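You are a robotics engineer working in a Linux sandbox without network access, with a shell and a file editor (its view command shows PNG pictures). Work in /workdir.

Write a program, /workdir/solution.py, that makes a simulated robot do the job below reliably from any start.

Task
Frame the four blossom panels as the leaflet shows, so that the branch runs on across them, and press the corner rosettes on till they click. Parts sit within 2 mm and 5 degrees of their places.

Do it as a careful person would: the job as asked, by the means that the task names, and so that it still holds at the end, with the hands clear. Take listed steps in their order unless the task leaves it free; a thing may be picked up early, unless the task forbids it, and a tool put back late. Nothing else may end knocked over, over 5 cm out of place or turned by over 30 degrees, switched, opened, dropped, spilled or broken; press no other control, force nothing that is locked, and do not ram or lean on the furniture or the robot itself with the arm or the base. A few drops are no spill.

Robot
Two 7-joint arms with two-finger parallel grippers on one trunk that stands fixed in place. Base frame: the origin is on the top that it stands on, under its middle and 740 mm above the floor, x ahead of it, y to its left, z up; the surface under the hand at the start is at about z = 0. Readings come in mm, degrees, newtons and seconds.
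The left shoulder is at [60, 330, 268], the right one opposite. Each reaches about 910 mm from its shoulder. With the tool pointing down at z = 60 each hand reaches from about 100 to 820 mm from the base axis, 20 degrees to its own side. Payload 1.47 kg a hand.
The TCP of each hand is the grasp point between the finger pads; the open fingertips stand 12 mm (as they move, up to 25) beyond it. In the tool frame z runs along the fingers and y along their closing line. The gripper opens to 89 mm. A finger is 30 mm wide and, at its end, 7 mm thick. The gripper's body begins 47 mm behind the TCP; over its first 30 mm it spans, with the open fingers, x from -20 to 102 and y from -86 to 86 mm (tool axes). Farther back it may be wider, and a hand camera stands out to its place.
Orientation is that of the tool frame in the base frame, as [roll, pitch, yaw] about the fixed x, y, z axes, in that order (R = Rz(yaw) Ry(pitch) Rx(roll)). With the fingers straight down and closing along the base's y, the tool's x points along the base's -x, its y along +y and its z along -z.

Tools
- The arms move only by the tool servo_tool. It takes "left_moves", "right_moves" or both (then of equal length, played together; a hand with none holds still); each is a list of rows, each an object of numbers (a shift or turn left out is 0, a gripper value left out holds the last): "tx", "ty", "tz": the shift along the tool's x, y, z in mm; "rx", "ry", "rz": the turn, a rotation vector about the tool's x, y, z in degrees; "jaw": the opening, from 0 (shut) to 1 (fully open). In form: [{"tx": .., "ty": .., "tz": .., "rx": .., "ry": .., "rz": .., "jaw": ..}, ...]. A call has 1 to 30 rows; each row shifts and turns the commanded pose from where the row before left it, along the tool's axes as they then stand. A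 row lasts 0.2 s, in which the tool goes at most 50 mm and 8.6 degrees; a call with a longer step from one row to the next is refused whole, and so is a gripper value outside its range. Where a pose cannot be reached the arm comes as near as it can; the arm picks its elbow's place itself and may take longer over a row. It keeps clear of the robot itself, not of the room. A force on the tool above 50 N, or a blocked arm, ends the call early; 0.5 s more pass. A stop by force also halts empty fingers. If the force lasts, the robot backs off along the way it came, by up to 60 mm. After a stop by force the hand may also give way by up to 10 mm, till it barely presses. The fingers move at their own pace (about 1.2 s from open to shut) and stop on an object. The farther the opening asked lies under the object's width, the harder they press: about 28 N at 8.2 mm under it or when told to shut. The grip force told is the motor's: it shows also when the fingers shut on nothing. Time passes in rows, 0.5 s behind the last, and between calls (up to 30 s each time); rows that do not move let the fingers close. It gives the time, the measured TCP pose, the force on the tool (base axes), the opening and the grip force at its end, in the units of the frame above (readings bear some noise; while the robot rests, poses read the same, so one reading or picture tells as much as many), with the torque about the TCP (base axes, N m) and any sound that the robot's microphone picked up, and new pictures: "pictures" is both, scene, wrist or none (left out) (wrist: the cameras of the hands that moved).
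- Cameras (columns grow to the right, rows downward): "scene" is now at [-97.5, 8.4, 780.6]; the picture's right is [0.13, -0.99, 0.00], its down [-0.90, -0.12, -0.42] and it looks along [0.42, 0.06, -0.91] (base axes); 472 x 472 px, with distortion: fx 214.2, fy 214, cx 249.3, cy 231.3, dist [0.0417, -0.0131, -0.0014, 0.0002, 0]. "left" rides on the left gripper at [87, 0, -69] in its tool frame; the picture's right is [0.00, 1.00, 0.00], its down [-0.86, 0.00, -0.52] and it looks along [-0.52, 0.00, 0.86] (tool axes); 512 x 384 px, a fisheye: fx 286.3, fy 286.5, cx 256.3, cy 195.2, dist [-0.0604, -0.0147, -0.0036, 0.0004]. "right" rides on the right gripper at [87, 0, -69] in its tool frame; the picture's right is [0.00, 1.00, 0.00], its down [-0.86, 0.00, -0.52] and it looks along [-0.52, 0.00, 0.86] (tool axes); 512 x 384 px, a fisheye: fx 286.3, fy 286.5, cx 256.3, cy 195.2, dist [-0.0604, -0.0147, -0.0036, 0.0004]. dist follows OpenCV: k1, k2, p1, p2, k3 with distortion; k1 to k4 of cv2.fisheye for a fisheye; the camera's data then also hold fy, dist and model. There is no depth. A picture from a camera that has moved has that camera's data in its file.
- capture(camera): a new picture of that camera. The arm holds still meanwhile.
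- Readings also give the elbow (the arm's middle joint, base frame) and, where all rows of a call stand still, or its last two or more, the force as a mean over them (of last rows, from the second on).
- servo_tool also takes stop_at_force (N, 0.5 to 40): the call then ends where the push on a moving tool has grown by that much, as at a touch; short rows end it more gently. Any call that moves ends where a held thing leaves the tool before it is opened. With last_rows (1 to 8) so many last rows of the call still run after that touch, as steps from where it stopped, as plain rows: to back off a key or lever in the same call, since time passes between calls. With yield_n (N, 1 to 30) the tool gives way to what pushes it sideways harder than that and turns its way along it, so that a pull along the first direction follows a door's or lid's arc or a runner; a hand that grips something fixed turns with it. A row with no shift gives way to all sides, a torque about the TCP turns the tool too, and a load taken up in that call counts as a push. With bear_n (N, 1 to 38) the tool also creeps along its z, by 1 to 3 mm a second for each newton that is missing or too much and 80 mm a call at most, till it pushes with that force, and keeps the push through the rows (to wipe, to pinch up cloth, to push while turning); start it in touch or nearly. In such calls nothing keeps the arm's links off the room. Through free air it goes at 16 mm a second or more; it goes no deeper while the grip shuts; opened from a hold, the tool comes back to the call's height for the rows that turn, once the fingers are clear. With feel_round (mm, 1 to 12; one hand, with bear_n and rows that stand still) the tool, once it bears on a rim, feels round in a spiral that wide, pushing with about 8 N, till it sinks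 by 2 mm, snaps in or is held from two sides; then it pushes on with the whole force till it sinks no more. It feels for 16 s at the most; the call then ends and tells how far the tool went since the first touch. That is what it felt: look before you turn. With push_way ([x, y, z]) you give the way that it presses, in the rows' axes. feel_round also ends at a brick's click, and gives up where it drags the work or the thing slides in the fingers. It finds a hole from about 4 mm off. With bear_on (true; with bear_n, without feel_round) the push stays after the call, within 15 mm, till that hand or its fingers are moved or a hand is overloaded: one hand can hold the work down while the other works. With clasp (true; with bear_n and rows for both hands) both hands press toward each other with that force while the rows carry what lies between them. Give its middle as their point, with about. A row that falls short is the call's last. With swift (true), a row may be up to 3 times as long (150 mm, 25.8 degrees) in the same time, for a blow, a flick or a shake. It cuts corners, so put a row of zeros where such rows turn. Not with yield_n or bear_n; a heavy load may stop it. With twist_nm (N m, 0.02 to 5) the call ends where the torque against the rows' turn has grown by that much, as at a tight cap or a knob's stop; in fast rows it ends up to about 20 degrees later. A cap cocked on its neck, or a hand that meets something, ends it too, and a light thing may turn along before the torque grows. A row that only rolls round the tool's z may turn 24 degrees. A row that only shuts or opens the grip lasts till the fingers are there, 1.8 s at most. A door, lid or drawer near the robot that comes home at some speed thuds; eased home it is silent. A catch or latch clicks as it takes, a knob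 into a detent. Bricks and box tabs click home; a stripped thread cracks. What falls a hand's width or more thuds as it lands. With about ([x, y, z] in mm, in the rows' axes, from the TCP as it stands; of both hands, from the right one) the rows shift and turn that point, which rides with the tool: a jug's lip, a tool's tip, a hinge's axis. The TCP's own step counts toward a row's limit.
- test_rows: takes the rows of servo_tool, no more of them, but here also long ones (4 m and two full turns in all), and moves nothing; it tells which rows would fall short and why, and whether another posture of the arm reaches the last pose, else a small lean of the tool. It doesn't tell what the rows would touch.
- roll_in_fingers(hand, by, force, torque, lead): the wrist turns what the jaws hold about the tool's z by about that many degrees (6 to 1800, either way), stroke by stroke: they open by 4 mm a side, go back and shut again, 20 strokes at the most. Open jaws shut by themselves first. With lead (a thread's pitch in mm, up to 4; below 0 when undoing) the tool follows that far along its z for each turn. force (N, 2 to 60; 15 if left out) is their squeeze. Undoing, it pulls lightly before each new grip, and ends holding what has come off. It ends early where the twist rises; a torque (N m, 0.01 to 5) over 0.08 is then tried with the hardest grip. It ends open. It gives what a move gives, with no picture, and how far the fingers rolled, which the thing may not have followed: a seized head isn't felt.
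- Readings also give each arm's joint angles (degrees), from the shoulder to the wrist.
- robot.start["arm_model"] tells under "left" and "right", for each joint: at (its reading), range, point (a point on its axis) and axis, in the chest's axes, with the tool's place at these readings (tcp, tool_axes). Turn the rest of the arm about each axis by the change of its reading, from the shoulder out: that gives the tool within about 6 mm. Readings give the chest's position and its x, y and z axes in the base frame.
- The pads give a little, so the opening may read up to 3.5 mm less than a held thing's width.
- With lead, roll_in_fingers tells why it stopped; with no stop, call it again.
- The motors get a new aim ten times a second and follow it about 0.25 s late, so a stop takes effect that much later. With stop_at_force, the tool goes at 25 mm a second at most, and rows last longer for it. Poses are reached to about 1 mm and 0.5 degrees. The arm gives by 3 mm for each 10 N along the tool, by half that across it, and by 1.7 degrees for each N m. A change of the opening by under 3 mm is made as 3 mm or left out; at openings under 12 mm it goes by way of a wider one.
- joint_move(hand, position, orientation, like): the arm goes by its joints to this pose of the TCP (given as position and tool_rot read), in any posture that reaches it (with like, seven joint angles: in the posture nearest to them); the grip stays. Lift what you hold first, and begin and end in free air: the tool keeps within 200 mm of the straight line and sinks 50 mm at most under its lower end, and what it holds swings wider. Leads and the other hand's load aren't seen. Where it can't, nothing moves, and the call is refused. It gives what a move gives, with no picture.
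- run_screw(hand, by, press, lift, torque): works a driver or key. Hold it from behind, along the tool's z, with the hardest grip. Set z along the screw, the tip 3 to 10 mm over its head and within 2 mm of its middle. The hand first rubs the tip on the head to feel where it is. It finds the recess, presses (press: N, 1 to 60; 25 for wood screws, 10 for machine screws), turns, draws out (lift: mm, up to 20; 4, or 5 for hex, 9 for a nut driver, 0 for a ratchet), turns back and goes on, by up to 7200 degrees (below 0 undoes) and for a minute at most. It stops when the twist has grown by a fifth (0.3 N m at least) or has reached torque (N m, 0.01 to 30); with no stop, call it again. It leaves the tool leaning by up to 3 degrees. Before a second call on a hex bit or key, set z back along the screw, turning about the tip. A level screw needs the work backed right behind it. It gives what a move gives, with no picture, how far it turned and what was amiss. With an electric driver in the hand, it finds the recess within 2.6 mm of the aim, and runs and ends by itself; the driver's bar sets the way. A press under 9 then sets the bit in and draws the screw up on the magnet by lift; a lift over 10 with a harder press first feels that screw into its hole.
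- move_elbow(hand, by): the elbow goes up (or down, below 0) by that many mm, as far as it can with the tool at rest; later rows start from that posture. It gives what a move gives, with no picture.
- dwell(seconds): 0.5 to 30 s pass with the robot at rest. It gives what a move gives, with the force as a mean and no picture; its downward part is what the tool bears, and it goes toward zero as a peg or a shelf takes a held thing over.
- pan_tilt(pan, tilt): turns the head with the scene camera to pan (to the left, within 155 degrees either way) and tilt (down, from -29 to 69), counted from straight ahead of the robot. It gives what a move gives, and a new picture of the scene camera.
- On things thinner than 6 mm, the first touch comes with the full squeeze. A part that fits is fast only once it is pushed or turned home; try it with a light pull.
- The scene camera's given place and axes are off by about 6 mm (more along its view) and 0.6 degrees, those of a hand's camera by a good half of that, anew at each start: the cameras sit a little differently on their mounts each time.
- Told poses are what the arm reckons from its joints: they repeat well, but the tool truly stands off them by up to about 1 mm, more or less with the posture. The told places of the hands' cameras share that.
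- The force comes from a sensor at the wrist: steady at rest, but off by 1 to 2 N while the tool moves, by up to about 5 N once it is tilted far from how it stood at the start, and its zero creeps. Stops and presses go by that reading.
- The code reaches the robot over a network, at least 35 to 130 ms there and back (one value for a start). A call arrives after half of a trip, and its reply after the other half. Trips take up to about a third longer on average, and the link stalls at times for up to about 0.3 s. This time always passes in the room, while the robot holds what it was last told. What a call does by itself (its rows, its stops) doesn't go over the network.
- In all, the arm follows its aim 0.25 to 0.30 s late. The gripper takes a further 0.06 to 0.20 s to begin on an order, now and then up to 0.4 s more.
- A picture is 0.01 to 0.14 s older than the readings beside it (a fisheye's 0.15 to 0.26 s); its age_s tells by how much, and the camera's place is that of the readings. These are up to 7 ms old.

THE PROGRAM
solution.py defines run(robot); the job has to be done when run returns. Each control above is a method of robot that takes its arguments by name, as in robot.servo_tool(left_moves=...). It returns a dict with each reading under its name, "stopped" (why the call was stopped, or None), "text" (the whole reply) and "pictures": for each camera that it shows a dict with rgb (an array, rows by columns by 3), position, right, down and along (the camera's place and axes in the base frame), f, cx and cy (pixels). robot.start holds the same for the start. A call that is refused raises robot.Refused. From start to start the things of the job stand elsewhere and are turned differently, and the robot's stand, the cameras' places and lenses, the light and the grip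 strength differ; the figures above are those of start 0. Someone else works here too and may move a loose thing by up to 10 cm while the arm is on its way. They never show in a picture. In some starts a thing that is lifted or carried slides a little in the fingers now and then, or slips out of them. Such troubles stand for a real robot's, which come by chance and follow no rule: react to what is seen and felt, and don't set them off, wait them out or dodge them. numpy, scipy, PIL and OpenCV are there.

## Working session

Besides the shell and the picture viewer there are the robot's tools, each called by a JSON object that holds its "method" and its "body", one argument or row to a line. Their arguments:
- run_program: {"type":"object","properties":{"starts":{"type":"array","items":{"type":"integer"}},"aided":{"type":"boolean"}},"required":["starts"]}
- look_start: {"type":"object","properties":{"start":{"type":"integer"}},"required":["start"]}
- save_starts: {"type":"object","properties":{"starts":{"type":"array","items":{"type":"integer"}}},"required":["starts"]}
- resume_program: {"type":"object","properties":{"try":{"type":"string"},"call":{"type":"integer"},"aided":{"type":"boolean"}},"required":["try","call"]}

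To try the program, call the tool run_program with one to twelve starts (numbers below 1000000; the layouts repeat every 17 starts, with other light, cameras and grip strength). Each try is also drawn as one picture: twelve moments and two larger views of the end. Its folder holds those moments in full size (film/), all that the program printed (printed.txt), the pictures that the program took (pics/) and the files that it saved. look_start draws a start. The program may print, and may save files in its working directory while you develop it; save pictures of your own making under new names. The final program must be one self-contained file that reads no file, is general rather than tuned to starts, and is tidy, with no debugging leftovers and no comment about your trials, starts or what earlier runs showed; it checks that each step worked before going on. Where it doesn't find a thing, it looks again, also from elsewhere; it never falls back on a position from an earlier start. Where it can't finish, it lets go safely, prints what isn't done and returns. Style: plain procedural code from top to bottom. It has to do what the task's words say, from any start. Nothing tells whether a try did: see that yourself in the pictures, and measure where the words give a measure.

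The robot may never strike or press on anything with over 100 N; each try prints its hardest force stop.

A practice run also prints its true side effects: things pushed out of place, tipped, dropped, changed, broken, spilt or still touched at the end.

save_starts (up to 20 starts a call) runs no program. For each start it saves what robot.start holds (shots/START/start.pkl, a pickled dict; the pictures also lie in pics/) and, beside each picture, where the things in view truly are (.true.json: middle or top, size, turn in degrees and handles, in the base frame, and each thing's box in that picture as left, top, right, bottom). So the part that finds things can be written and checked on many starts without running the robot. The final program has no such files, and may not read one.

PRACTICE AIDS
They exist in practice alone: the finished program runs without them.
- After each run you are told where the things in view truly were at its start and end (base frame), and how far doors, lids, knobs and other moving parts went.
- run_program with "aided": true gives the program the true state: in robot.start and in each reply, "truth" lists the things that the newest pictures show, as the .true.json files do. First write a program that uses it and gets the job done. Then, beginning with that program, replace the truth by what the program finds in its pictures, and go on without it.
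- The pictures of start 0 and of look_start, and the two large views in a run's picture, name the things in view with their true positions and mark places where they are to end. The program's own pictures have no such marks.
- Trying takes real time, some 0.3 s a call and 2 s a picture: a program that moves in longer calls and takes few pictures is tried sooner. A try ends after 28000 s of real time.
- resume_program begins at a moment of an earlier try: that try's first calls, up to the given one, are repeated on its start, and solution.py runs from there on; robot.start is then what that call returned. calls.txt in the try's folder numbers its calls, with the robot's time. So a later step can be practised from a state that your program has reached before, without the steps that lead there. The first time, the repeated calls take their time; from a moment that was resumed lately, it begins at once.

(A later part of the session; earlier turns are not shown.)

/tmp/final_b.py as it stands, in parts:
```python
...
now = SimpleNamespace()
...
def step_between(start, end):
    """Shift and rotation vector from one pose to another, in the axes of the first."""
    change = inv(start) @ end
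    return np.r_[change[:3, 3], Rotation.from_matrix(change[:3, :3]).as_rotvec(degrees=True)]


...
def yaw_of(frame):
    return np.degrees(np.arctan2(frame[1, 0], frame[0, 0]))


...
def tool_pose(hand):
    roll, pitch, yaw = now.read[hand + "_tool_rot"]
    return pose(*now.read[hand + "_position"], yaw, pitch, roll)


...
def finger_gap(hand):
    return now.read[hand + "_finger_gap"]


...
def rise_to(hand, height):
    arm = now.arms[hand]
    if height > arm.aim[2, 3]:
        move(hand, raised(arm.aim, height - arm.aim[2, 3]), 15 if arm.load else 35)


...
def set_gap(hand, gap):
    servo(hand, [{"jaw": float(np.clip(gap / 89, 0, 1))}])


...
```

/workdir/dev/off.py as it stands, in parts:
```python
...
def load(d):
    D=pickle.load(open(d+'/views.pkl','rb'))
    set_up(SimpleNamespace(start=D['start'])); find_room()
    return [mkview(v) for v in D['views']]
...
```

{"method": "run_program", "body": {
  "starts": [244,245,246,247,248,252,256,80014,99991,500003,731,9027]
}}

```text
start 244: the program ran to its end; ended at 731 s after 524 calls; force stops 0; side effects: none; picture: runs/066_start244/film.png
truly, at the start (base frame, mm): frame back board middle [396.0, 244.0, 20.0], turned -2.0 degrees; white blossom panel middle [401.0, -122.0, 9.0], turned -32.0 degrees; pink blossom panel middle [562.0, -208.0, 9.0], turned -169.0 degrees; red blossom panel middle [364.0, 62.0, 9.0], turned -128.0 degrees; blue blossom panel middle [149.0, -43.0, 9.0], turned -92.0 degrees; long gilt moulding middle [255.0, 402.0, 10.0], turned 0.0 degrees; short gilt moulding middle [388.0, 517.0, 10.0], turned 0.0 degrees; long gilt moulding middle [267.0, 455.0, 10.0], turned -4.0 degrees; short gilt moulding middle [304.0, 576.0, 10.0], turned -175.0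 degrees; corner rosette middle [179.0, 115.0, 8.0], turned 110.0 degrees; corner rosette middle [281.0, -276.0, 8.0], turned 16.0 degrees; corner rosette middle [218.0, -280.0, 8.0], turned -7.0 degrees; corner rosette middle [187.0, -200.0, 8.0], turned 3.0 degrees; leaflet middle [669.0, 219.0, 133.0], turned -91.0 degrees
truly, at the end (base frame, mm): frame back board middle [395.0, 243.0, 20.0], turned -2.0 degrees; white blossom panel middle [302.0, 246.0, 18.0], turned -2.0 degrees; pink blossom panel middle [364.0, 244.0, 18.0], turned -2.0 degrees; red blossom panel middle [426.0, 243.0, 18.0], turned -2.0 degrees; blue blossom panel middle [488.0, 237.0, 18.0], turned -2.0 degrees; long gilt moulding middle [398.0, 331.0, 22.0], turned -2.0 degrees; short gilt moulding middle [529.0, 239.0, 22.0], turned -92.0 degrees; long gilt moulding middle [392.0, 155.0, 22.0], turned -2.0 degrees; short gilt moulding middle [260.0, 247.0, 22.0], turned 88.0 degrees; corner rosette middle [258.0, 159.0, 40.0], turned 88.0 degrees; corner rosette middle [264.0, 335.0, 40.0], turned -1.0 degrees; corner rosette middle [531.0, 327.0, 40.0], turned 43.0 degrees; corner rosette middle [526.0, 151.0, 40.0], turned -47.0 degrees

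start 245: the program ran to its end; ended at 1200 s after 793 calls; force stops 0; side effects: none; picture: runs/066_start245/film.png
truly, at the start (base frame, mm): frame back board middle [236.0, -114.0, 20.0], turned 153.0 degrees; white blossom panel middle [668.0, -325.0, 9.0], turned 80.0 degrees; pink blossom panel middle [253.0, -321.0, 9.0], turned -80.0 degrees; red blossom panel middle [458.0, -376.0, 9.0], turned 76.0 degrees; blue blossom panel middle [190.0, -489.0, 9.0], turned 166.0 degrees; long gilt moulding middle [389.0, 90.0, 10.0], turned -8.0 degrees; short gilt moulding middle [357.0, 235.0, 10.0], turned -2.0 degrees; long gilt moulding middle [388.0, 160.0, 10.0], turned 4.0 degrees; short gilt moulding middle [274.0, 385.0, 10.0], turned -134.0 degrees; corner rosette middle [446.0, -286.0, 8.0], turned 33.0 degrees; corner rosette middle [294.0, -480.0, 8.0], turned 82.0 degrees; corner rosette middle [271.0, -403.0, 8.0], turned -9.0 degrees; corner rosette middle [263.0, -543.0, 8.0], turned -142.0 degrees; leaflet middle [659.0, 16.0, 133.0], turned -90.0 degrees
truly, at the end (base frame, mm): frame back board middle [236.0, -116.0, 20.0], turned 153.0 degrees; white blossom panel middle [153.0, -73.0, 18.0], turned -27.0 degrees; pink blossom panel middle [209.0, -102.0, 18.0], turned -27.0 degrees; red blossom panel middle [264.0, -129.0, 18.0], turned -27.0 degrees; blue blossom panel middle [318.0, -160.0, 18.0], turned -27.0 degrees; long gilt moulding middle [277.0, -37.0, 22.0], turned -27.0 degrees; short gilt moulding middle [356.0, -176.0, 22.0], turned -117.0 degrees; long gilt moulding middle [196.0, -194.0, 22.0], turned -27.0 degrees; short gilt moulding middle [117.0, -54.0, 22.0], turned 63.0 degrees; corner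 rosette middle [157.0, 24.0, 40.0], turned 109.0 degrees; corner rosette middle [77.0, -133.0, 40.0], turned 154.0 degrees; corner rosette middle [316.0, -255.0, 40.0], turned 18.0 degrees; corner rosette middle [396.0, -98.0, 40.0], turned -72.0 degrees
Trouble: stopped in row 5 (right hand): the held thing left the tool; the commanded pose is now the measured one
Trouble: stopped in row 9 (left hand): the held thing left the tool; the commanded pose is now the measured one

start 246: the program ran to its end; ended at 1032 s after 705 calls; force stops 0; side effects: none; picture: runs/066_start246/film.png
truly, at the start (base frame, mm): frame back board middle [338.0, -43.0, 20.0], turned -88.0 degrees; white blossom panel middle [513.0, -287.0, 9.0], turned 85.0 degrees; pink blossom panel middle [109.0, -14.0, 9.0], turned 158.0 degrees; red blossom panel middle [499.0, -426.0, 9.0], turned -105.0 degrees; blue blossom panel middle [301.0, -265.0, 9.0], turned 102.0 degrees; long gilt moulding middle [286.0, 207.0, 10.0], turned -1.0 degrees; short gilt moulding middle [352.0, 317.0, 10.0], turned 1.0 degrees; long gilt moulding middle [310.0, 260.0, 10.0], turned 179.0 degrees; short gilt moulding middle [325.0, 455.0, 10.0], turned 136.0 degrees; corner rosette middle [392.0, -383.0, 8.0], turned -94.0 degrees; corner rosette middle [189.0, -214.0, 8.0], turned 127.0 degrees; corner rosette middle [485.0, -172.0, 8.0], turned 25.0 degrees; corner rosette middle [233.0, -416.0, 8.0], turned 162.0 degrees; leaflet middle [621.0, 118.0, 133.0], turned -90.0 degrees
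truly, at the end (base frame, mm): frame back board middle [338.0, -43.0, 20.0], turned -88.0 degrees; white blossom panel middle [334.0, 50.0, 18.0], turned -88.0 degrees; pink blossom panel middle [336.0, -13.0, 18.0], turned -88.0 degrees; red blossom panel middle [340.0, -75.0, 18.0], turned -88.0 degrees; blue blossom panel middle [338.0, -136.0, 18.0], turned -88.0 degrees; long gilt moulding middle [249.0, -46.0, 22.0], turned -88.0 degrees; short gilt moulding middle [333.0, 91.0, 22.0], turned 2.0 degrees; long gilt moulding middle [426.0, -41.0, 22.0], turned 92.0 degrees; short gilt moulding middle [342.0, -177.0, 22.0], turned -178.0 degrees; corner rosette middle [254.0, -180.0, 40.0], turned -43.0 degrees; corner rosette middle [421.0, 94.0, 40.0], turned 136.0 degrees; corner rosette middle [245.0, 88.0, 40.0], turned 93.0 degrees; corner rosette middle [430.0, -174.0, 40.0], turned -132.0 degrees
Trouble: stopped in row 20 (left hand): the held thing left the tool; the commanded pose is now the measured one

start 247: the program ran to its end; ended at 716 s after 527 calls; force stops 0; side effects: none; picture: runs/066_start247/film.png
truly, at the start (base frame, mm): frame back board middle [336.0, 272.0, 20.0], turned 91.0 degrees; white blossom panel middle [551.0, -98.0, 9.0], turned -61.0 degrees; pink blossom panel middle [266.0, -17.0, 9.0], turned 64.0 degrees; red blossom panel middle [509.0, 30.0, 9.0], turned 85.0 degrees; blue blossom panel middle [372.0, -170.0, 9.0], turned -32.0 degrees; long gilt moulding middle [309.0, 457.0, 10.0], turned 2.0 degrees; short gilt moulding middle [306.0, 582.0, 10.0], turned 1.0 degrees; long gilt moulding middle [312.0, 515.0, 10.0], turned 1.0 degrees; short gilt moulding middle [274.0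, 703.0, 10.0], turned -134.0 degrees; corner rosette middle [89.0, -96.0, 8.0], turned -76.0 degrees; corner rosette middle [239.0, -124.0, 8.0], turned 40.0 degrees; corner rosette middle [267.0, -181.0, 8.0], turned -14.0 degrees; corner rosette middle [141.0, -190.0, 8.0], turned -42.0 degrees; leaflet middle [612.0, 323.0, 133.0], turned -92.0 degrees
truly, at the end (base frame, mm): frame back board middle [336.0, 269.0, 20.0], turned 91.0 degrees; white blossom panel middle [335.0, 362.0, 18.0], turned -89.0 degrees; pink blossom panel middle [336.0, 300.0, 18.0], turned -89.0 degrees; red blossom panel middle [337.0, 239.0, 18.0], turned -89.0 degrees; blue blossom panel middle [335.0, 176.0, 18.0], turned -90.0 degrees; long gilt moulding middle [424.0, 270.0, 22.0], turned -89.0 degrees; short gilt moulding middle [337.0, 135.0, 22.0], turned 1.0 degrees; long gilt moulding middle [248.0, 268.0, 22.0], turned 91.0 degrees; short gilt moulding middle [335.0, 404.0, 22.0], turned -179.0 degrees; corner rosette middle [246.0, 402.0, 40.0], turned -6.0 degrees; corner rosette middle [422.0, 404.0, 40.0], turned 136.0 degrees; corner rosette middle [426.0, 136.0, 40.0], turned 47.0 degrees; corner rosette middle [250.0, 134.0, 40.0], turned -133.0 degrees

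start 248: the program ran to its end; ended at 1208 s after 816 calls; force stops 0; side effects: none; picture: runs/066_start248/film.png
truly, at the start (base frame, mm): frame back board middle [449.0, 140.0, 20.0], turned -140.0 degrees; white blossom panel middle [203.0, -307.0, 9.0], turned -62.0 degrees; pink blossom panel middle [256.0, -100.0, 9.0], turned -42.0 degrees; red blossom panel middle [438.0, -137.0, 9.0], turned -144.0 degrees; blue blossom panel middle [240.0, 326.0, 9.0], turned 162.0 degrees; long gilt moulding middle [557.0, 303.0, 10.0], turned -49.0 degrees; short gilt moulding middle [726.0, 483.0, 10.0], turned 153.0 degrees; long gilt moulding middle [598.0, 355.0, 10.0], turned -42.0 degrees; short gilt moulding middle [647.0, 435.0, 10.0], turned -54.0 degrees; corner rosette middle [195.0, 193.0, 8.0], turned 139.0 degrees; corner rosette middle [193.0, -53.0, 8.0], turned -13.0 degrees; corner rosette middle [139.0, 72.0, 8.0], turned 21.0 degrees; corner rosette middle [432.0, -235.0, 8.0], turned 90.0 degrees; leaflet middle [705.0, 54.0, 133.0], turned -131.0 degrees
truly, at the end (base frame, mm): frame back board middle [450.0, 139.0, 20.0], turned -140.0 degrees; white blossom panel middle [521.0, 199.0, 18.0], turned -139.0 degrees; pink blossom panel middle [473.0, 159.0, 18.0], turned -140.0 degrees; red blossom panel middle [427.0, 119.0, 18.0], turned -140.0 degrees; blue blossom panel middle [377.0, 82.0, 18.0], turned -140.0 degrees; long gilt moulding middle [392.0, 207.0, 22.0], turned 40.0 degrees; short gilt moulding middle [552.0, 226.0, 22.0], turned 131.0 degrees; long gilt moulding middle [506.0, 72.0, 22.0], turned 40.0 degrees; short gilt moulding middle [347.0, 52.0, 22.0], turned -50.0 degrees; corner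 rosette middle [495.0, 293.0, 40.0], turned 175.0 degrees; corner rosette middle [290.0, 120.0, 40.0], turned -5.0 degrees; corner rosette middle [609.0, 159.0, 40.0], turned 131.0 degrees; corner rosette middle [404.0, -14.0, 40.0], turned 131.0 degrees
Trouble: stopped in row 21 (left hand): the held thing left the tool; the commanded pose is now the measured one
Trouble: stopped in row 7 (left hand): the held thing left the tool; the commanded pose is now the measured one

start 252: the program ran to its end; ended at 971 s after 660 calls; force stops 0; side effects: none; picture: runs/066_start252/film.png
truly, at the start (base frame, mm): frame back board middle [357.0, 242.0, 20.0], turned 116.0 degrees; white blossom panel middle [211.0, -124.0, 9.0], turned -158.0 degrees; pink blossom panel middle [245.0, 39.0, 9.0], turned -139.0 degrees; red blossom panel middle [377.0, -127.0, 9.0], turned 31.0 degrees; blue blossom panel middle [76.0, 140.0, 9.0], turned -23.0 degrees; long gilt moulding middle [578.0, 284.0, 10.0], turned -50.0 degrees; short gilt moulding middle [761.0, 499.0, 10.0], turned -73.0 degrees; long gilt moulding middle [558.0, 400.0, 10.0], turned 142.0 degrees; short gilt moulding middle [700.0, 376.0, 10.0], turned -57.0 degrees; corner rosette middle [302.0, -291.0, 8.0], turned 56.0 degrees; corner rosette middle [45.0, -125.0, 8.0], turned 105.0 degrees; corner rosette middle [76.0, -53.0, 8.0], turned -77.0 degrees; corner rosette middle [137.0, -2.0, 8.0], turned 173.0 degrees; leaflet middle [650.0, -13.0, 133.0], turned -135.0 degrees
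truly, at the end (base frame, mm): frame back board middle [358.0, 242.0, 20.0], turned 116.0 degrees; white blossom panel middle [317.0, 326.0, 18.0], turned -64.0 degrees; pink blossom panel middle [344.0, 270.0, 18.0], turned -64.0 degrees; red blossom panel middle [372.0, 215.0, 18.0], turned -64.0 degrees; blue blossom panel middle [396.0, 158.0, 18.0], turned -64.0 degrees; long gilt moulding middle [437.0, 282.0, 22.0], turned -64.0 degrees; short gilt moulding middle [299.0, 363.0, 22.0], turned -154.0 degrees; long gilt moulding middle [278.0, 203.0, 22.0], turned 116.0 degrees; short gilt moulding middle [416.0, 122.0, 22.0], turned 27.0 degrees; corner rosette middle [338.0, 83.0, 40.0], turned 115.0 degrees; corner rosette middle [377.0, 402.0, 40.0], turned -153.0 degrees; corner rosette middle [220.0, 324.0, 40.0], turned -152.0 degrees; corner rosette middle [496.0, 161.0, 40.0], turned -103.0 degrees
Trouble: the panel is not where it was
Trouble: stopped in row 5 (left hand): the held thing left the tool; the commanded pose is now the measured one

start 256: the program ran to its end; ended at 862 s after 616 calls; force stops 0; side effects: none; picture: runs/066_start256/film.png
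truly, at the start (base frame, mm): frame back board middle [330.0, 150.0, 20.0], turned -90.0 degrees; white blossom panel middle [441.0, -141.0, 9.0], turned 83.0 degrees; pink blossom panel middle [237.0, -82.0, 9.0], turned -61.0 degrees; red blossom panel middle [435.0, -52.0, 9.0], turned 84.0 degrees; blue blossom panel middle [254.0, -214.0, 9.0], turned -94.0 degrees; long gilt moulding middle [302.0, 346.0, 10.0], turned 7.0 degrees; short gilt moulding middle [373.0, 597.0, 10.0], turned -12.0 degrees; long gilt moulding middle [247.0, 443.0, 10.0], turned -13.0 degrees; short gilt moulding middle [308.0, 531.0, 10.0], turned 2.0 degrees; corner rosette middle [572.0, -201.0, 8.0], turned 155.0 degrees; corner rosette middle [124.0, 34.0, 8.0], turned -116.0 degrees; corner rosette middle [219.0, -339.0, 8.0], turned 140.0 degrees; corner rosette middle [358.0, -278.0, 8.0], turned 89.0 degrees; leaflet middle [618.0, 207.0, 133.0], turned -91.0 degrees
truly, at the end (base frame, mm): frame back board middle [330.0, 150.0, 20.0], turned -90.0 degrees; white blossom panel middle [329.0, 244.0, 18.0], turned -90.0 degrees; pink blossom panel middle [329.0, 181.0, 18.0], turned -90.0 degrees; red blossom panel middle [330.0, 120.0, 18.0], turned -90.0 degrees; blue blossom panel middle [328.0, 58.0, 18.0], turned -90.0 degrees; long gilt moulding middle [418.0, 150.0, 22.0], turned -90.0 degrees; short gilt moulding middle [330.0, 285.0, 22.0], turned 0.0 degrees; long gilt moulding middle [242.0, 150.0, 22.0], turned -90.0 degrees; short gilt moulding middle [330.0, 16.0, 22.0], turned 0.0 degrees; corner rosette middle [242.0, 284.0, 40.0], turned -90.0 degrees; corner rosette middle [418.0, 284.0, 40.0], turned -88.0 degrees; corner rosette middle [242.0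, 16.0, 40.0], turned 45.0 degrees; corner rosette middle [418.0, 16.0, 40.0], turned 90.0 degrees
Trouble: stopped in row 5 (left hand): the held thing left the tool; the commanded pose is now the measured one

start 80014: the program ran to its end; ended at 1333 s after 905 calls; force stops 0; side effects: none; picture: runs/066_start80014/film.png
truly, at the start (base frame, mm): frame back board middle [266.0, 99.0, 20.0], turned 32.0 degrees; white blossom panel middle [597.0, -146.0, 9.0], turned 119.0 degrees; pink blossom panel middle [333.0, -168.0, 9.0], turned -139.0 degrees; red blossom panel middle [541.0, -361.0, 9.0], turned 13.0 degrees; blue blossom panel middle [284.0, -416.0, 9.0], turned 108.0 degrees; long gilt moulding middle [391.0, 296.0, 10.0], turned 3.0 degrees; short gilt moulding middle [357.0, 429.0, 10.0], turned -3.0 degrees; long gilt moulding middle [395.0, 365.0, 10.0], turned 5.0 degrees; short gilt moulding middle [394.0, 571.0, 10.0], turned -108.0 degrees; corner rosette middle [532.0, -32.0, 8.0], turned 167.0 degrees; corner rosette middle [174.0, -169.0, 8.0], turned 6.0 degrees; corner rosette middle [365.0, -322.0, 8.0], turned -50.0 degrees; corner rosette middle [287.0, -289.0, 8.0], turned -18.0 degrees; leaflet middle [661.0, 148.0, 133.0], turned -90.0 degrees
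truly, at the end (base frame, mm): frame back board middle [266.0, 99.0, 20.0], turned 32.0 degrees; white blossom panel middle [345.0, 148.0, 18.0], turned -148.0 degrees; pink blossom panel middle [292.0, 116.0, 18.0], turned -148.0 degrees; red blossom panel middle [240.0, 82.0, 18.0], turned -148.0 degrees; blue blossom panel middle [185.0, 52.0, 18.0], turned -148.0 degrees; long gilt moulding middle [313.0, 24.0, 22.0], turned 32.0 degrees; short gilt moulding middle [380.0, 170.0, 22.0], turned -58.0 degrees; long gilt moulding middle [219.0, 173.0, 22.0], turned 32.0 degrees; short gilt moulding middle [152.0, 28.0, 22.0], turned 122.0 degrees; corner rosette middle [199.0, -47.0, 40.0], turned -102.0 degrees; corner rosette middle [426.0, 95.0, 40.0], turned 31.0 degrees; corner rosette middle [106.0, 102.0, 40.0], turned 33.0 degrees; corner rosette middle [333.0, 245.0, 40.0], turned 32.0 degrees
Trouble: stopped in row 5 (right hand): the held thing left the tool; the commanded pose is now the measured one
Trouble: stopped in row 9 (left hand): the held thing left the tool; the commanded pose is now the measured one
Trouble: stopped in row 5 (right hand): the held thing left the tool; the commanded pose is now the measured one

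start 99991: the program ran to its end; ended at 709 s after 508 calls; force stops 0; side effects: none; picture: runs/066_start99991/film.png
truly, at the start (base frame, mm): frame back board middle [357.0, 242.0, 20.0], turned 116.0 degrees; white blossom panel middle [211.0, -124.0, 9.0], turned -158.0 degrees; pink blossom panel middle [245.0, 39.0, 9.0], turned -139.0 degrees; red blossom panel middle [377.0, -127.0, 9.0], turned 31.0 degrees; blue blossom panel middle [76.0, 140.0, 9.0], turned -23.0 degrees; long gilt moulding middle [578.0, 284.0, 10.0], turned -50.0 degrees; short gilt moulding middle [761.0, 499.0, 10.0], turned -73.0 degrees; long gilt moulding middle [558.0, 400.0, 10.0], turned 142.0 degrees; short gilt moulding middle [700.0, 376.0, 10.0], turned -57.0 degrees; corner rosette middle [302.0, -291.0, 8.0], turned 56.0 degrees; corner rosette middle [45.0, -125.0, 8.0], turned 105.0 degrees; corner rosette middle [76.0, -53.0, 8.0], turned -77.0 degrees; corner rosette middle [137.0, -2.0, 8.0], turned 173.0 degrees; leaflet middle [650.0, -13.0, 133.0], turned -135.0 degrees
truly, at the end (base frame, mm): frame back board middle [356.0, 243.0, 20.0], turned 116.0 degrees; white blossom panel middle [315.0, 327.0, 18.0], turned -64.0 degrees; pink blossom panel middle [343.0, 271.0, 18.0], turned -64.0 degrees; red blossom panel middle [371.0, 215.0, 18.0], turned -64.0 degrees; blue blossom panel middle [395.0, 159.0, 18.0], turned -63.0 degrees; long gilt moulding middle [436.0, 282.0, 22.0], turned -64.0 degrees; short gilt moulding middle [296.0, 363.0, 22.0], turned -154.0 degrees; long gilt moulding middle [277.0, 204.0, 22.0], turned 116.0 degrees; short gilt moulding middle [415.0, 123.0, 22.0], turned 27.0 degrees; corner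 rosette middle [337.0, 84.0, 40.0], turned 116.0 degrees; corner rosette middle [375.0, 402.0, 40.0], turned -152.0 degrees; corner rosette middle [218.0, 324.0, 40.0], turned -153.0 degrees; corner rosette middle [494.0, 162.0, 40.0], turned -109.0 degrees

start 500003: the program ran to its end; ended at 923 s after 659 calls; force stops 0; side effects: none; picture: runs/066_start500003/film.png
truly, at the start (base frame, mm): frame back board middle [276.0, 19.0, 20.0], turned -12.0 degrees; white blossom panel middle [482.0, -297.0, 9.0], turned 94.0 degrees; pink blossom panel middle [210.0, -188.0, 9.0], turned -89.0 degrees; red blossom panel middle [616.0, -153.0, 9.0], turned 79.0 degrees; blue blossom panel middle [248.0, -408.0, 9.0], turned -166.0 degrees; long gilt moulding middle [397.0, 197.0, 10.0], turned 174.0 degrees; short gilt moulding middle [423.0, 337.0, 10.0], turned 3.0 degrees; long gilt moulding middle [399.0, 262.0, 10.0], turned 2.0 degrees; short gilt moulding middle [379.0, 442.0, 10.0], turned -148.0 degrees; corner rosette middle [405.0, -507.0, 8.0], turned -136.0 degrees; corner rosette middle [370.0, -277.0, 8.0], turned 0.0 degrees; corner rosette middle [380.0, -422.0, 8.0], turned -114.0 degrees; corner rosette middle [555.0, -413.0, 8.0], turned 9.0 degrees; leaflet middle [664.0, 113.0, 133.0], turned -91.0 degrees
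truly, at the end (base frame, mm): frame back board middle [276.0, 18.0, 20.0], turned -12.0 degrees; white blossom panel middle [186.0, 38.0, 18.0], turned -12.0 degrees; pink blossom panel middle [245.0, 24.0, 18.0], turned -12.0 degrees; red blossom panel middle [307.0, 12.0, 18.0], turned -12.0 degrees; blue blossom panel middle [367.0, -4.0, 18.0], turned -12.0 degrees; long gilt moulding middle [257.0, -68.0, 22.0], turned 168.0 degrees; short gilt moulding middle [407.0, -10.0, 22.0], turned -102.0 degrees; long gilt moulding middle [294.0, 105.0, 22.0], turned -12.0 degrees; short gilt moulding middle [145.0, 46.0, 22.0], turned -102.0 degrees; corner rosette middle [163.0, 132.0, 40.0], turned -56.0 degrees; corner rosette middle [389.0, -96.0, 40.0], turned 33.0 degrees; corner rosette middle [426.0, 76.0, 40.0], turned -56.0 degrees; corner rosette middle [127.0, -40.0, 40.0], turned 37.0 degrees
Trouble: the panel is not where it was

start 731: the program ran to its end; ended at 1471 s after 966 calls; force stops 0; side effects: none; picture: runs/066_start731/film.png
truly, at the start (base frame, mm): frame back board middle [266.0, 78.0, 20.0], turned -93.0 degrees; white blossom panel middle [507.0, -244.0, 9.0], turned -65.0 degrees; pink blossom panel middle [294.0, -148.0, 9.0], turned -101.0 degrees; red blossom panel middle [458.0, 55.0, 9.0], turned -4.0 degrees; blue blossom panel middle [487.0, -407.0, 9.0], turned 150.0 degrees; long gilt moulding middle [302.0, 278.0, 10.0], turned -3.0 degrees; short gilt moulding middle [351.0, 408.0, 10.0], turned 180.0 degrees; long gilt moulding middle [274.0, 360.0, 10.0], turned -3.0 degrees; short gilt moulding middle [339.0, 559.0, 10.0], turned 98.0 degrees; corner rosette middle [270.0, -314.0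, 8.0], turned 31.0 degrees; corner rosette middle [63.0, -172.0, 8.0], turned -54.0 degrees; corner rosette middle [159.0, -206.0, 8.0], turned -160.0 degrees; corner rosette middle [331.0, -226.0, 8.0], turned 110.0 degrees; leaflet middle [665.0, 125.0, 133.0], turned -89.0 degrees
truly, at the end (base frame, mm): frame back board middle [266.0, 79.0, 20.0], turned -93.0 degrees; white blossom panel middle [271.0, 172.0, 18.0], turned -93.0 degrees; pink blossom panel middle [267.0, 110.0, 18.0], turned -93.0 degrees; red blossom panel middle [264.0, 48.0, 18.0], turned -93.0 degrees; blue blossom panel middle [258.0, -15.0, 18.0], turned -93.0 degrees; long gilt moulding middle [354.0, 73.0, 22.0], turned -93.0 degrees; short gilt moulding middle [273.0, 213.0, 22.0], turned 177.0 degrees; long gilt moulding middle [178.0, 83.0, 22.0], turned -93.0 degrees; short gilt moulding middle [258.0, -55.0, 22.0], turned 177.0 degrees; corner rosette middle [346.0, -60.0, 40.0], turned 43.0 degrees; corner rosette middle [185.0, 217.0, 40.0], turned -136.0 degrees; corner rosette middle [361.0, 207.0, 40.0], turned 129.0 degrees; corner rosette middle [170.0, -50.0, 40.0], turned 86.0 degrees
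Trouble: stopped in row 5 (left hand): the held thing left the tool; the commanded pose is now the measured one
Trouble: stopped in row 7 (right hand): the held thing left the tool; the commanded pose is now the measured one
Trouble: stopped in row 8 (left hand): the held thing left the tool; the commanded pose is now the measured one
Trouble: stopped in row 5 (left hand): the held thing left the tool; the commanded pose is now the measured one

start 9027: the program ran to its end; ended at 742 s after 558 calls; force stops 0; side effects: none; picture: runs/066_start9027/film.png
truly, at the start (base frame, mm): frame back board middle [266.0, 78.0, 20.0], turned -93.0 degrees; white blossom panel middle [507.0, -244.0, 9.0], turned -65.0 degrees; pink blossom panel middle [294.0, -148.0, 9.0], turned -101.0 degrees; red blossom panel middle [458.0, 55.0, 9.0], turned -4.0 degrees; blue blossom panel middle [487.0, -407.0, 9.0], turned 150.0 degrees; long gilt moulding middle [302.0, 278.0, 10.0], turned -3.0 degrees; short gilt moulding middle [351.0, 408.0, 10.0], turned 180.0 degrees; long gilt moulding middle [274.0, 360.0, 10.0], turned -3.0 degrees; short gilt moulding middle [339.0, 559.0, 10.0], turned 98.0 degrees; corner rosette middle [270.0, -314.0, 8.0], turned 31.0 degrees; corner rosette middle [63.0, -172.0, 8.0], turned -54.0 degrees; corner rosette middle [159.0, -206.0, 8.0], turned -160.0 degrees; corner rosette middle [331.0, -226.0, 8.0], turned 110.0 degrees; leaflet middle [665.0, 125.0, 133.0], turned -89.0 degrees
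truly, at the end (base frame, mm): frame back board middle [263.0, 78.0, 20.0], turned -93.0 degrees; white blossom panel middle [269.0, 171.0, 18.0], turned -93.0 degrees; pink blossom panel middle [265.0, 109.0, 18.0], turned -93.0 degrees; red blossom panel middle [262.0, 48.0, 18.0], turned -93.0 degrees; blue blossom panel middle [256.0, -14.0, 18.0], turned -93.0 degrees; long gilt moulding middle [351.0, 73.0, 22.0], turned -93.0 degrees; short gilt moulding middle [256.0, -56.0, 22.0], turned 177.0 degrees; long gilt moulding middle [175.0, 83.0, 22.0], turned -93.0 degrees; short gilt moulding middle [271.0, 212.0, 22.0], turned -3.0 degrees; corner rosette middle [344.0, -60.0, 40.0], turned 42.0 degrees; corner rosette middle [182.0, 217.0, 40.0], turned -45.0 degrees; corner rosette middle [358.0, 207.0, 40.0], turned 131.0 degrees; corner rosette middle [168.0, -51.0, 40.0], turned 87.0 degrees
```

```bash
cd /workdir; for r in 066_start247 066_start252; do python3 - $r <<'E'
import json,glob,sys
fs=sorted(glob.glob('runs/%s/pics/*.json'%sys.argv[1]))[-30:]
for f in fs:
    d=json.load(open(f)); print(f.split('/')[-1][:-5],d['position'],[round(x,2) for x in d['along']])
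E
tail -150 runs/$r/calls.txt | awk '{printf "%s:%s:%s ", $1,$2,substr($4,1,1)}'; echo; done
```

```text
393_left [277.8, -266.9, 150.6] [-0.07, 0.51, -0.86]
401_left [275.9, -266.7, 150.6] [-0.06, 0.51, -0.86]
405_left [501.5, 103.6, 152.5] [-0.47, 0.19, -0.86]
407_left [502.9, 105.2, 140.3] [-0.47, 0.19, -0.86]
410_left [503.4, 104.9, 130.7] [-0.47, 0.19, -0.86]
413_left [502.5, 105.4, 193.5] [-0.47, 0.19, -0.86]
430_left [265.9, -207.1, 150.6] [-0.17, 0.49, -0.85]
437_left [264.6, -205.7, 150.4] [-0.16, 0.49, -0.86]
441_left [499.3, 438.0, 152.3] [-0.47, -0.2, -0.86]
443_left [499.2, 438.0, 140.0] [-0.47, -0.2, -0.86]
447_left [499.5, 438.0, 127.8] [-0.47, -0.2, -0.86]
450_left [498.7, 438.3, 192.5] [-0.47, -0.21, -0.86]
468_left [220.7, -135.1, 134.1] [-0.56, -0.39, -0.73]
475_left [227.6, -143.4, 133.9] [-0.6, -0.32, -0.73]
483_left [231.6, -151.3, 135.3] [-0.63, -0.27, -0.72]
487_left [287.0, 43.8, 139.4] [-0.27, 0.62, -0.74]
489_left [286.9, 44.2, 126.3] [-0.27, 0.62, -0.74]
492_left [287.0, 44.1, 116.1] [-0.27, 0.62, -0.74]
495_left [286.1, 43.7, 179.0] [-0.27, 0.62, -0.73]
515_left [121.6, -191.2, 134.0] [-0.23, 0.64, -0.73]
523_left [146.4, -175.6, 134.1] [-0.4, 0.55, -0.73]
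530_left [145.8, -177.1, 135.9] [-0.4, 0.56, -0.73]
535_left [335.6, 441.0, 139.9] [-0.63, -0.27, -0.73]
537_left [335.8, 441.5, 127.6] [-0.62, -0.27, -0.74]
542_left [336.7, 440.9, 119.2] [-0.62, -0.26, -0.73]
544_left [336.9, 441.1, 126.2] [-0.62, -0.26, -0.74]
551_left [338.0, 437.3, 121.7] [-0.63, -0.26, -0.73]
553_left [338.8, 437.6, 126.1] [-0.63, -0.26, -0.73]
559_left [336.9, 440.6, 118.3] [-0.63, -0.26, -0.73]
562_left [336.6, 441.1, 183.4] [-0.62, -0.27, -0.73]
378:543.6:s 379:544.6:s 380:544.8:t 381:544.9:t 382:546.5:s 383:546.6:t 384:548.9:s 385:549.7:s 386:550.5:s 387:551.3:s 388:551.6:t 389:551.7:t 390:552.5:s 391:558.4:s 392:559.8:s 393:561.4:s 394:562.2:s 395:562.3:t 396:563.1:s 397:567.8:s 398:568.6:s 399:570.2:s 400:571.0:s 401:572.4:s 402:574.4:s 403:575.1:s 404:576.8:s 405:577.8:s 406:578.5:s 407:580.7:s 408:582.0:j 409:582.0:t 410:582.8:s 411:583.6:s 412:583.6:t 413:584.4:s 414:587.7:s 415:588.7:s 416:588.9:t 417:589.0:t 418:590.6:s 419:590.7:t 420:590.8:t 421:597.3:s 422:598.9:s 423:599.7:s 424:600.5:s 425:601.0:t 426:601.0:t 427:601.8:s 428:601.9:t 429:602.7:s 430:603.5:s 431:604.3:s 432:604.6:t 433:604.7:t 434:605.6:s 435:611.6:s 436:612.8:s 437:614.4:s 438:615.2:s 439:615.3:t 440:616.1:s 441:619.1:s 442:619.9:s 443:621.6:s 444:622.4:s 445:623.8:s 446:625.8:s 447:626.5:s 448:628.9:s 449:629.8:s 450:630.6:s 451:632.8:s 452:634.3:j 453:634.3:t 454:635.3:s 455:636.1:s 456:636.1:t 457:636.9:s 458:640.2:s 459:641.2:s 460:641.5:t 461:641.5:t 462:642.9:s 463:643.0:t 464:645.5:s 465:646.3:s 466:647.3:s 467:648.4:j 468:649.3:s 469:650.1:s 470:650.7:t 471:650.8:t 472:650.9:t 473:651.6:s 474:651.7:t 475:652.9:s 476:653.6:s 477:654.4:s 478:654.8:t 479:654.9:t 480:655.8:s 481:661.8:s 482:663.2:s 483:664.8:s 484:665.6:s 485:665.7:t 486:666.5:s 487:671.4:s 488:672.2:s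 489:673.9:s 490:674.6:s 491:676.0:s 492:676.8:s 493:677.6:s 494:679.2:s 495:680.0:s 496:681.5:s 497:682.2:s 498:683.7:s 499:684.5:s 500:685.2:s 501:686.0:s 502:686.8:s 503:688.1:s 504:688.9:s 505:690.3:s 506:691.1:s 507:692.5:s 508:693.3:s 509:694.1:s 510:694.8:s 511:696.6:s 512:697.4:s 513:699.0:s 514:700.0:s 515:700.7:s 516:702.9:s 517:702.9:t 518:703.7:s 519:704.5:s 520:704.5:t 521:705.3:s 522:708.5:s 523:709.5:s 524:709.6:t 525:711.4:s 526:714.1:s 527:716.0:j 
511_left [388.2, 409.1, 121.8] [-0.47, -0.23, -0.85]
514_left [387.4, 410.2, 186.4] [-0.47, -0.23, -0.85]
527_right [387.9, -286.7, 151.6] [-0.51, -0.02, -0.86]
534_right [385.5, -308.9, 152.2] [-0.51, 0.1, -0.86]
541_right [386.5, -307.4, 151.2] [-0.51, 0.09, -0.85]
545_right [394.5, 147.1, 152.3] [-0.34, -0.39, -0.86]
548_right [394.7, 147.9, 140.2] [-0.34, -0.39, -0.86]
551_right [394.1, 148.2, 130.0] [-0.34, -0.39, -0.86]
554_right [393.9, 148.3, 194.9] [-0.34, -0.39, -0.86]
577_left [93.5, -74.4, 151.8] [0.26, 0.45, -0.86]
584_left [98.2, -77.4, 150.1] [0.23, 0.47, -0.85]
588_left [558.7, 108.4, 153.1] [-0.38, 0.33, -0.86]
590_left [556.8, 107.2, 140.3] [-0.38, 0.33, -0.86]
593_left [557.4, 107.0, 129.1] [-0.38, 0.33, -0.86]
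596_left [556.6, 107.5, 193.6] [-0.38, 0.33, -0.86]
613_left [24.7, -207.9, 149.8] [0.11, 0.51, -0.86]
620_left [30.7, -207.7, 149.7] [0.08, 0.51, -0.86]
623_left [460.6, 408.0, 150.0] [-0.5, -0.03, -0.86]
625_left [461.3, 408.1, 138.2] [-0.5, -0.03, -0.86]
628_left [461.7, 408.5, 128.7] [-0.51, -0.03, -0.86]
631_left [460.8, 408.0, 191.4] [-0.51, -0.03, -0.86]
650_left [73.4, -159.4, 134.0] [0.01, 0.69, -0.73]
659_left [57.9, -157.1, 134.6] [0.11, 0.68, -0.73]
666_left [58.5, -157.3, 135.9] [0.11, 0.68, -0.73]
686_right [202.3, 91.9, 133.7] [-0.18, -0.66, -0.73]
693_right [207.5, 89.8, 135.9] [-0.21, -0.65, -0.73]
697_right [291.2, 258.1, 139.7] [-0.51, 0.45, -0.74]
699_right [291.8, 258.1, 126.4] [-0.51, 0.45, -0.74]
702_right [292.5, 258.8, 115.6] [-0.51, 0.44, -0.74]
705_right [292.4, 258.5, 179.4] [-0.51, 0.44, -0.74]
511:755.3:s 512:759.1:s 513:760.1:s 514:760.5:t 515:762.3:s 516:765.9:s 517:766.0:t 518:766.2:t 519:767.2:s 520:767.4:t 521:773.6:s 522:775.8:s 523:777.0:s 524:779.9:j 525:780.9:s 526:781.8:s 527:782.2:t 528:782.3:t 529:783.2:s 530:789.2:s 531:790.7:s 532:792.3:s 533:793.2:s 534:793.4:t 535:794.2:s 536:797.5:s 537:798.4:s 538:800.1:s 539:801.0:s 540:802.3:s 541:804.4:s 542:805.2:s 543:807.4:s 544:808.4:s 545:809.2:s 546:811.4:s 547:812.8:j 548:812.9:t 549:813.7:s 550:814.6:s 551:814.7:t 552:815.5:s 553:819.2:s 554:820.3:s 555:820.5:t 556:820.7:t 557:822.1:s 558:822.2:t 559:825.9:s 560:826.8:s 561:827.6:s 562:828.0:t 563:828.2:t 564:829.0:s 565:835.1:s 566:836.3:s 567:838.0:s 568:838.8:s 569:839.0:t 570:844.1:s 571:845.0:s 572:846.7:s 573:847.5:s 574:848.9:s 575:850.9:s 576:851.8:s 577:854.1:s 578:855.1:s 579:856.0:s 580:858.1:s 581:858.2:t 582:859.1:s 583:859.9:s 584:860.1:t 585:860.9:s 586:864.1:s 587:865.2:s 588:867.7:t 589:867.8:t 590:869.4:s 591:869.6:t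 592:873.8:s 593:874.7:s 594:875.7:s 595:877.2:j 596:878.2:s 597:879.1:s 598:879.6:t 599:879.8:t 600:881.7:t 601:881.8:t 602:882.7:s 603:882.8:t 604:883.9:s 605:884.7:s 606:885.5:s 607:886.0:t 608:886.1:t 609:886.9:s 610:893.0:s 611:894.2:s 612:895.9:s 613:896.7:s 614:896.9:t 615:897.8:s 616:899.6:s 617:900.8:s 618:905.1:s 619:906.8:s 620:908.0:s 621:908.2:t 622:910.1:s 623:915.3:s 624:917.3:j 625:917.4:t 626:917.5:t 627:919.0:s 628:919.1:t 629:922.0:s 630:924.2:s 631:925.0:s 632:925.9:s 633:926.3:t 634:926.4:t 635:927.3:s 636:933.3:s 637:934.8:s 638:936.4:s 639:937.3:s 640:937.5:t 641:938.3:s 642:942.6:s 643:943.4:s 644:945.0:s 645:945.9:s 646:947.2:s 647:949.2:s 648:950.1:s 649:952.1:s 650:953.3:s 651:954.1:s 652:956.2:s 653:956.4:t 654:958.0:s 655:958.1:t 656:959.8:s 657:963.9:s 658:965.0:s 659:965.1:t 660:971.1:s 
```

```bash
cd /workdir; python3 - <<'E'
from PIL import Image
L=[('252',n) for n in ['577_left','584_left','588_left','590_left','593_left','596_left']]+[('247',n) for n in ['530_left','537_left','542_left','551_left','559_left','562_left']]
ims=[Image.open('runs/066_start%s/pics/%s.png'%n).convert('RGB').crop((186,140,326,300)).resize((280,320),Image.BICUBIC) for n in L]
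W=Image.new('RGB',(1680,640))
for i,m in enumerate(ims): W.paste(m,(280*(i%6),320*(i//6)))
W.save('/tmp/r.png')
E
cat > solution.py <<'E'
def run(robot):
    s = robot.start
    print(s["left_position"], s["left_tool_rot"], s["left_finger_gap"], s["right_position"])
E
```

```text
(no output)
```

View /tmp/r.png

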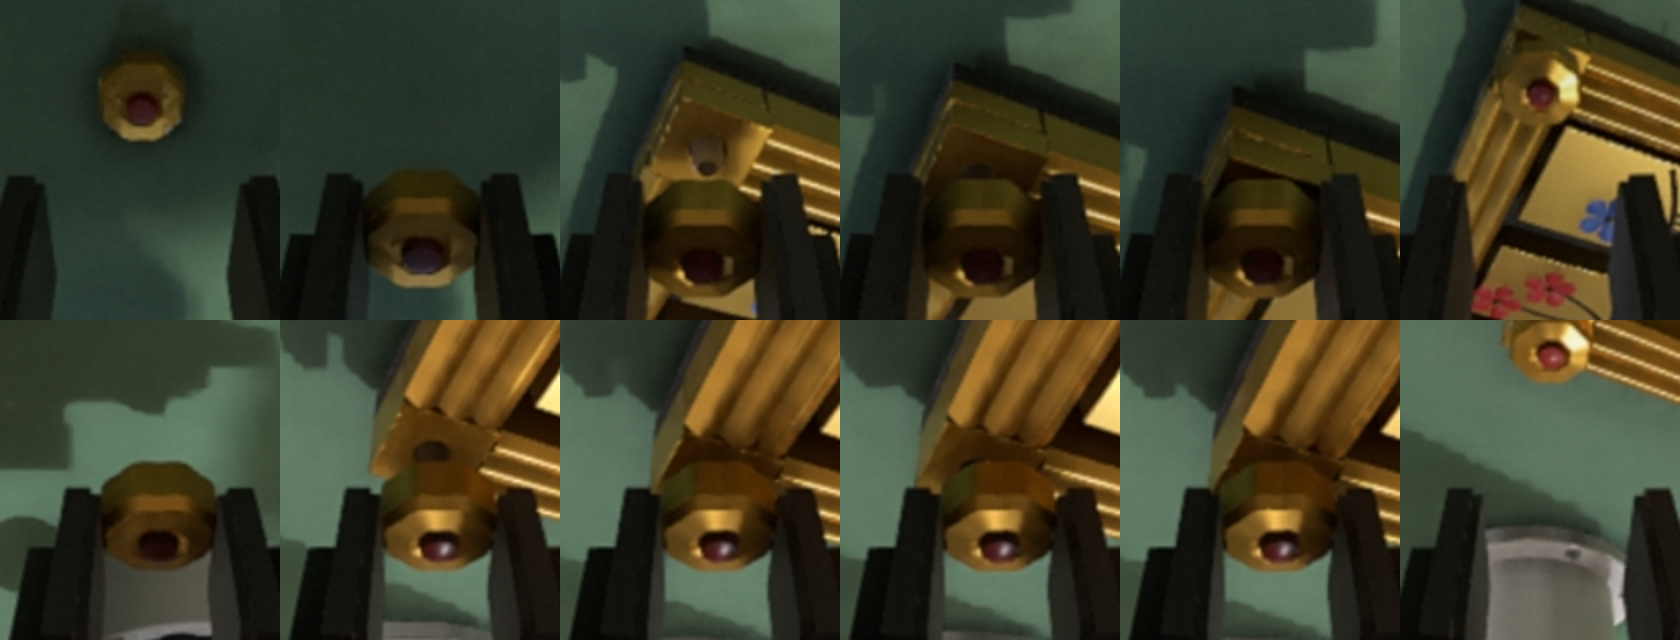

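{"method": "resume_program", "body": {
  "try": "066_start252",
  "call": 585,
  "aided": true
}}

```text
start 252: the program ran to its end; ended at 861 s after 0 calls; force stops 0; side effects: none; picture: runs/067_start252/film.png
truly, at the start (base frame, mm): frame back board middle [357.0, 242.0, 20.0], turned 116.0 degrees; white blossom panel middle [211.0, -124.0, 9.0], turned -158.0 degrees; pink blossom panel middle [245.0, 39.0, 9.0], turned -139.0 degrees; red blossom panel middle [377.0, -127.0, 9.0], turned 31.0 degrees; blue blossom panel middle [76.0, 140.0, 9.0], turned -23.0 degrees; long gilt moulding middle [578.0, 284.0, 10.0], turned -50.0 degrees; short gilt moulding middle [761.0, 499.0, 10.0], turned -73.0 degrees; long gilt moulding middle [558.0, 400.0, 10.0], turned 142.0 degrees; short gilt moulding middle [700.0, 376.0, 10.0], turned -57.0 degrees; corner rosette middle [302.0, -291.0, 8.0], turned 56.0 degrees; corner rosette middle [45.0, -125.0, 8.0], turned 105.0 degrees; corner rosette middle [76.0, -53.0, 8.0], turned -77.0 degrees; corner rosette middle [137.0, -2.0, 8.0], turned 173.0 degrees; leaflet middle [650.0, -13.0, 133.0], turned -135.0 degrees
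truly, at the end (base frame, mm): frame back board middle [358.0, 242.0, 20.0], turned 116.0 degrees; white blossom panel middle [317.0, 326.0, 18.0], turned -64.0 degrees; pink blossom panel middle [344.0, 270.0, 18.0], turned -64.0 degrees; red blossom panel middle [372.0, 215.0, 18.0], turned -64.0 degrees; blue blossom panel middle [396.0, 158.0, 18.0], turned -64.0 degrees; long gilt moulding middle [437.0, 282.0, 22.0], turned -64.0 degrees; short gilt moulding middle [299.0, 363.0, 22.0], turned -154.0 degrees; long gilt moulding middle [278.0, 203.0, 22.0], turned 116.0 degrees; short gilt moulding middle [416.0, 122.0, 22.0], turned 27.0 degrees; corner rosette middle [338.0, 83.0, 40.0], turned 115.0 degrees; corner rosette middle [378.0, 401.0, 41.0], turned -153.0 degrees; corner rosette middle [76.0, -53.0, 8.0], turned -77.0 degrees; corner rosette middle [496.0, 161.0, 40.0], turned -103.0 degrees
[377.8, 400.6, 82.9] [179.9, 0.0, 3.8] 0.0 [319.9, -329.3, 329.7]
```

{"method": "resume_program", "body": {
  "try": "066_start247",
  "call": 521,
  "aided": true
}}

```text
start 247: the program ran to its end; ended at 705 s after 0 calls; force stops 0; side effects: none; picture: runs/068_start247/film.png
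truly, at the start (base frame, mm): frame back board middle [336.0, 272.0, 20.0], turned 91.0 degrees; white blossom panel middle [551.0, -98.0, 9.0], turned -61.0 degrees; pink blossom panel middle [266.0, -17.0, 9.0], turned 64.0 degrees; red blossom panel middle [509.0, 30.0, 9.0], turned 85.0 degrees; blue blossom panel middle [372.0, -170.0, 9.0], turned -32.0 degrees; long gilt moulding middle [309.0, 457.0, 10.0], turned 2.0 degrees; short gilt moulding middle [306.0, 582.0, 10.0], turned 1.0 degrees; long gilt moulding middle [312.0, 515.0, 10.0], turned 1.0 degrees; short gilt moulding middle [274.0, 703.0, 10.0], turned -134.0 degrees; corner rosette middle [89.0, -96.0, 8.0], turned -76.0 degrees; corner rosette middle [239.0, -124.0, 8.0], turned 40.0 degrees; corner rosette middle [267.0, -181.0, 8.0], turned -14.0 degrees; corner rosette middle [141.0, -190.0, 8.0], turned -42.0 degrees; leaflet middle [612.0, 323.0, 133.0], turned -92.0 degrees
truly, at the end (base frame, mm): frame back board middle [336.0, 269.0, 20.0], turned 91.0 degrees; white blossom panel middle [335.0, 362.0, 18.0], turned -89.0 degrees; pink blossom panel middle [336.0, 300.0, 18.0], turned -89.0 degrees; red blossom panel middle [337.0, 239.0, 18.0], turned -89.0 degrees; blue blossom panel middle [335.0, 176.0, 18.0], turned -90.0 degrees; long gilt moulding middle [424.0, 270.0, 22.0], turned -89.0 degrees; short gilt moulding middle [337.0, 135.0, 22.0], turned 1.0 degrees; long gilt moulding middle [248.0, 268.0, 22.0], turned 91.0 degrees; short gilt moulding middle [335.0, 404.0, 22.0], turned -179.0 degrees; corner rosette middle [247.0, 402.0, 41.0], turned -5.0 degrees; corner rosette middle [422.0, 404.0, 40.0], turned 136.0 degrees; corner rosette middle [426.0, 136.0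, 40.0], turned 47.0 degrees; corner rosette middle [250.0, 134.0, 40.0], turned -133.0 degrees; leaflet middle [612.0, 323.0, 133.0], turned -92.0 degrees
[251.6, 404.0, 83.0] [-179.9, 10.1, 23.0] 0.0 [259.4, -497.0, 329.9]
```

```bash
cd /workdir; cat > dev/regrip.py <<'E'


def run(robot):
    now.robot, now.read = robot, robot.start
    hand = "left"
    now.arms = {hand: SimpleNamespace(aim=tool_pose(hand), load=None, parked=False)}
    first = tool_pose(hand)
    def say(what):
        F, gap, at = now.read[hand + "_ft_force"], finger_gap(hand), step_between(first, tool_pose(hand)).round(1)
        r = robot.capture(camera=hand)
        print(what, gap, F, at, [(t["centre"], t["yaw"], t["tilt"]) for t in r.get("truth", []) if "rosette" in t["name"] and norm(np.array(t["centre"][:2]) - first[:2, 3]) < 40])
    print(yaw_of(first)); say("held")
    for _ in range(2):
        set_gap(hand, 31); say("open")
        set_gap(hand, 0); say("shut")
    set_gap(hand, 31); say("open")
    rise_to(hand, first[2, 3] + 65); say("up")
E
cat /tmp/final_b.py dev/regrip.py > solution.py
```

```text
(no output)
```

{"method": "resume_program", "body": {
  "try": "066_start247",
  "call": 512,
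  "aided": true
}}

```text
start 247: the program ran to its end; ended at 706 s after 13 calls; force stops 0; side effects: none; picture: runs/069_start247/film.png
truly, at the start (base frame, mm): frame back board middle [336.0, 272.0, 20.0], turned 91.0 degrees; white blossom panel middle [551.0, -98.0, 9.0], turned -61.0 degrees; pink blossom panel middle [266.0, -17.0, 9.0], turned 64.0 degrees; red blossom panel middle [509.0, 30.0, 9.0], turned 85.0 degrees; blue blossom panel middle [372.0, -170.0, 9.0], turned -32.0 degrees; long gilt moulding middle [309.0, 457.0, 10.0], turned 2.0 degrees; short gilt moulding middle [306.0, 582.0, 10.0], turned 1.0 degrees; long gilt moulding middle [312.0, 515.0, 10.0], turned 1.0 degrees; short gilt moulding middle [274.0, 703.0, 10.0], turned -134.0 degrees; corner rosette middle [89.0, -96.0, 8.0], turned -76.0 degrees; corner rosette middle [239.0, -124.0, 8.0], turned 40.0 degrees; corner rosette middle [267.0, -181.0, 8.0], turned -14.0 degrees; corner rosette middle [141.0, -190.0, 8.0], turned -42.0 degrees; leaflet middle [612.0, 323.0, 133.0], turned -92.0 degrees
truly, at the end (base frame, mm): frame back board middle [336.0, 269.0, 20.0], turned 91.0 degrees; white blossom panel middle [335.0, 362.0, 18.0], turned -89.0 degrees; pink blossom panel middle [336.0, 300.0, 18.0], turned -89.0 degrees; red blossom panel middle [337.0, 239.0, 18.0], turned -89.0 degrees; blue blossom panel middle [335.0, 176.0, 18.0], turned -90.0 degrees; long gilt moulding middle [425.0, 270.0, 22.0], turned -89.0 degrees; short gilt moulding middle [337.0, 135.0, 22.0], turned 1.0 degrees; long gilt moulding middle [248.0, 268.0, 22.0], turned 91.0 degrees; short gilt moulding middle [335.0, 404.0, 22.0], turned -179.0 degrees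; corner rosette middle [246.0, 402.0, 41.0], turned -16.0 degrees; corner rosette middle [422.0, 404.0, 40.0], turned 137.0 degrees; corner rosette middle [426.0, 136.0, 40.0], turned 47.0 degrees; corner rosette middle [250.0, 134.0, 40.0], turned -133.0 degrees; leaflet middle [612.0, 323.0, 133.0], turned -92.0 degrees
22.800000000000004
held 24.4 [-0.8, 0.2, 0.0] [-0.  0.  0. -0.  0. -0.] [([247.0, 402.0, 44.0], 1.0, 1)]
open 30.4 [-0.7, 0.1, 0.1] [ 0.9 -0.2 -0.5  0.  -0.  -0.5] [([247.0, 402.0, 41.0], -9.0, 0)]
shut 0.0 [1.4, 0.7, 8.0] [ 3.2 -0.4 -5.2 -0.1  0.5 -0.5] [([246.0, 402.0, 41.0], -16.0, 0)]
open 30.8 [-0.8, 0.0, 0.0] [ 3.3 -0.2 -5.6 -0.1  0.5 -0.5] [([246.0, 402.0, 41.0], -16.0, 0)]
shut 0.0 [-0.6, 0.3, 0.5] [ 3.4 -0.3 -5.8 -0.1  0.5 -0.5] [([246.0, 402.0, 41.0], -17.0, 0)]
open 30.8 [-0.7, 0.1, 0.0] [ 3.3 -0.3 -5.7 -0.1  0.5 -0.5] [([246.0, 402.0, 41.0], -16.0, 0)]
up 30.8 [-0.6, 0.1, -0.4] [-13.4   0.3 -64.2  -0.    0.2   0. ] [([246.0, 402.0, 41.0], -16.0, 0)]
```

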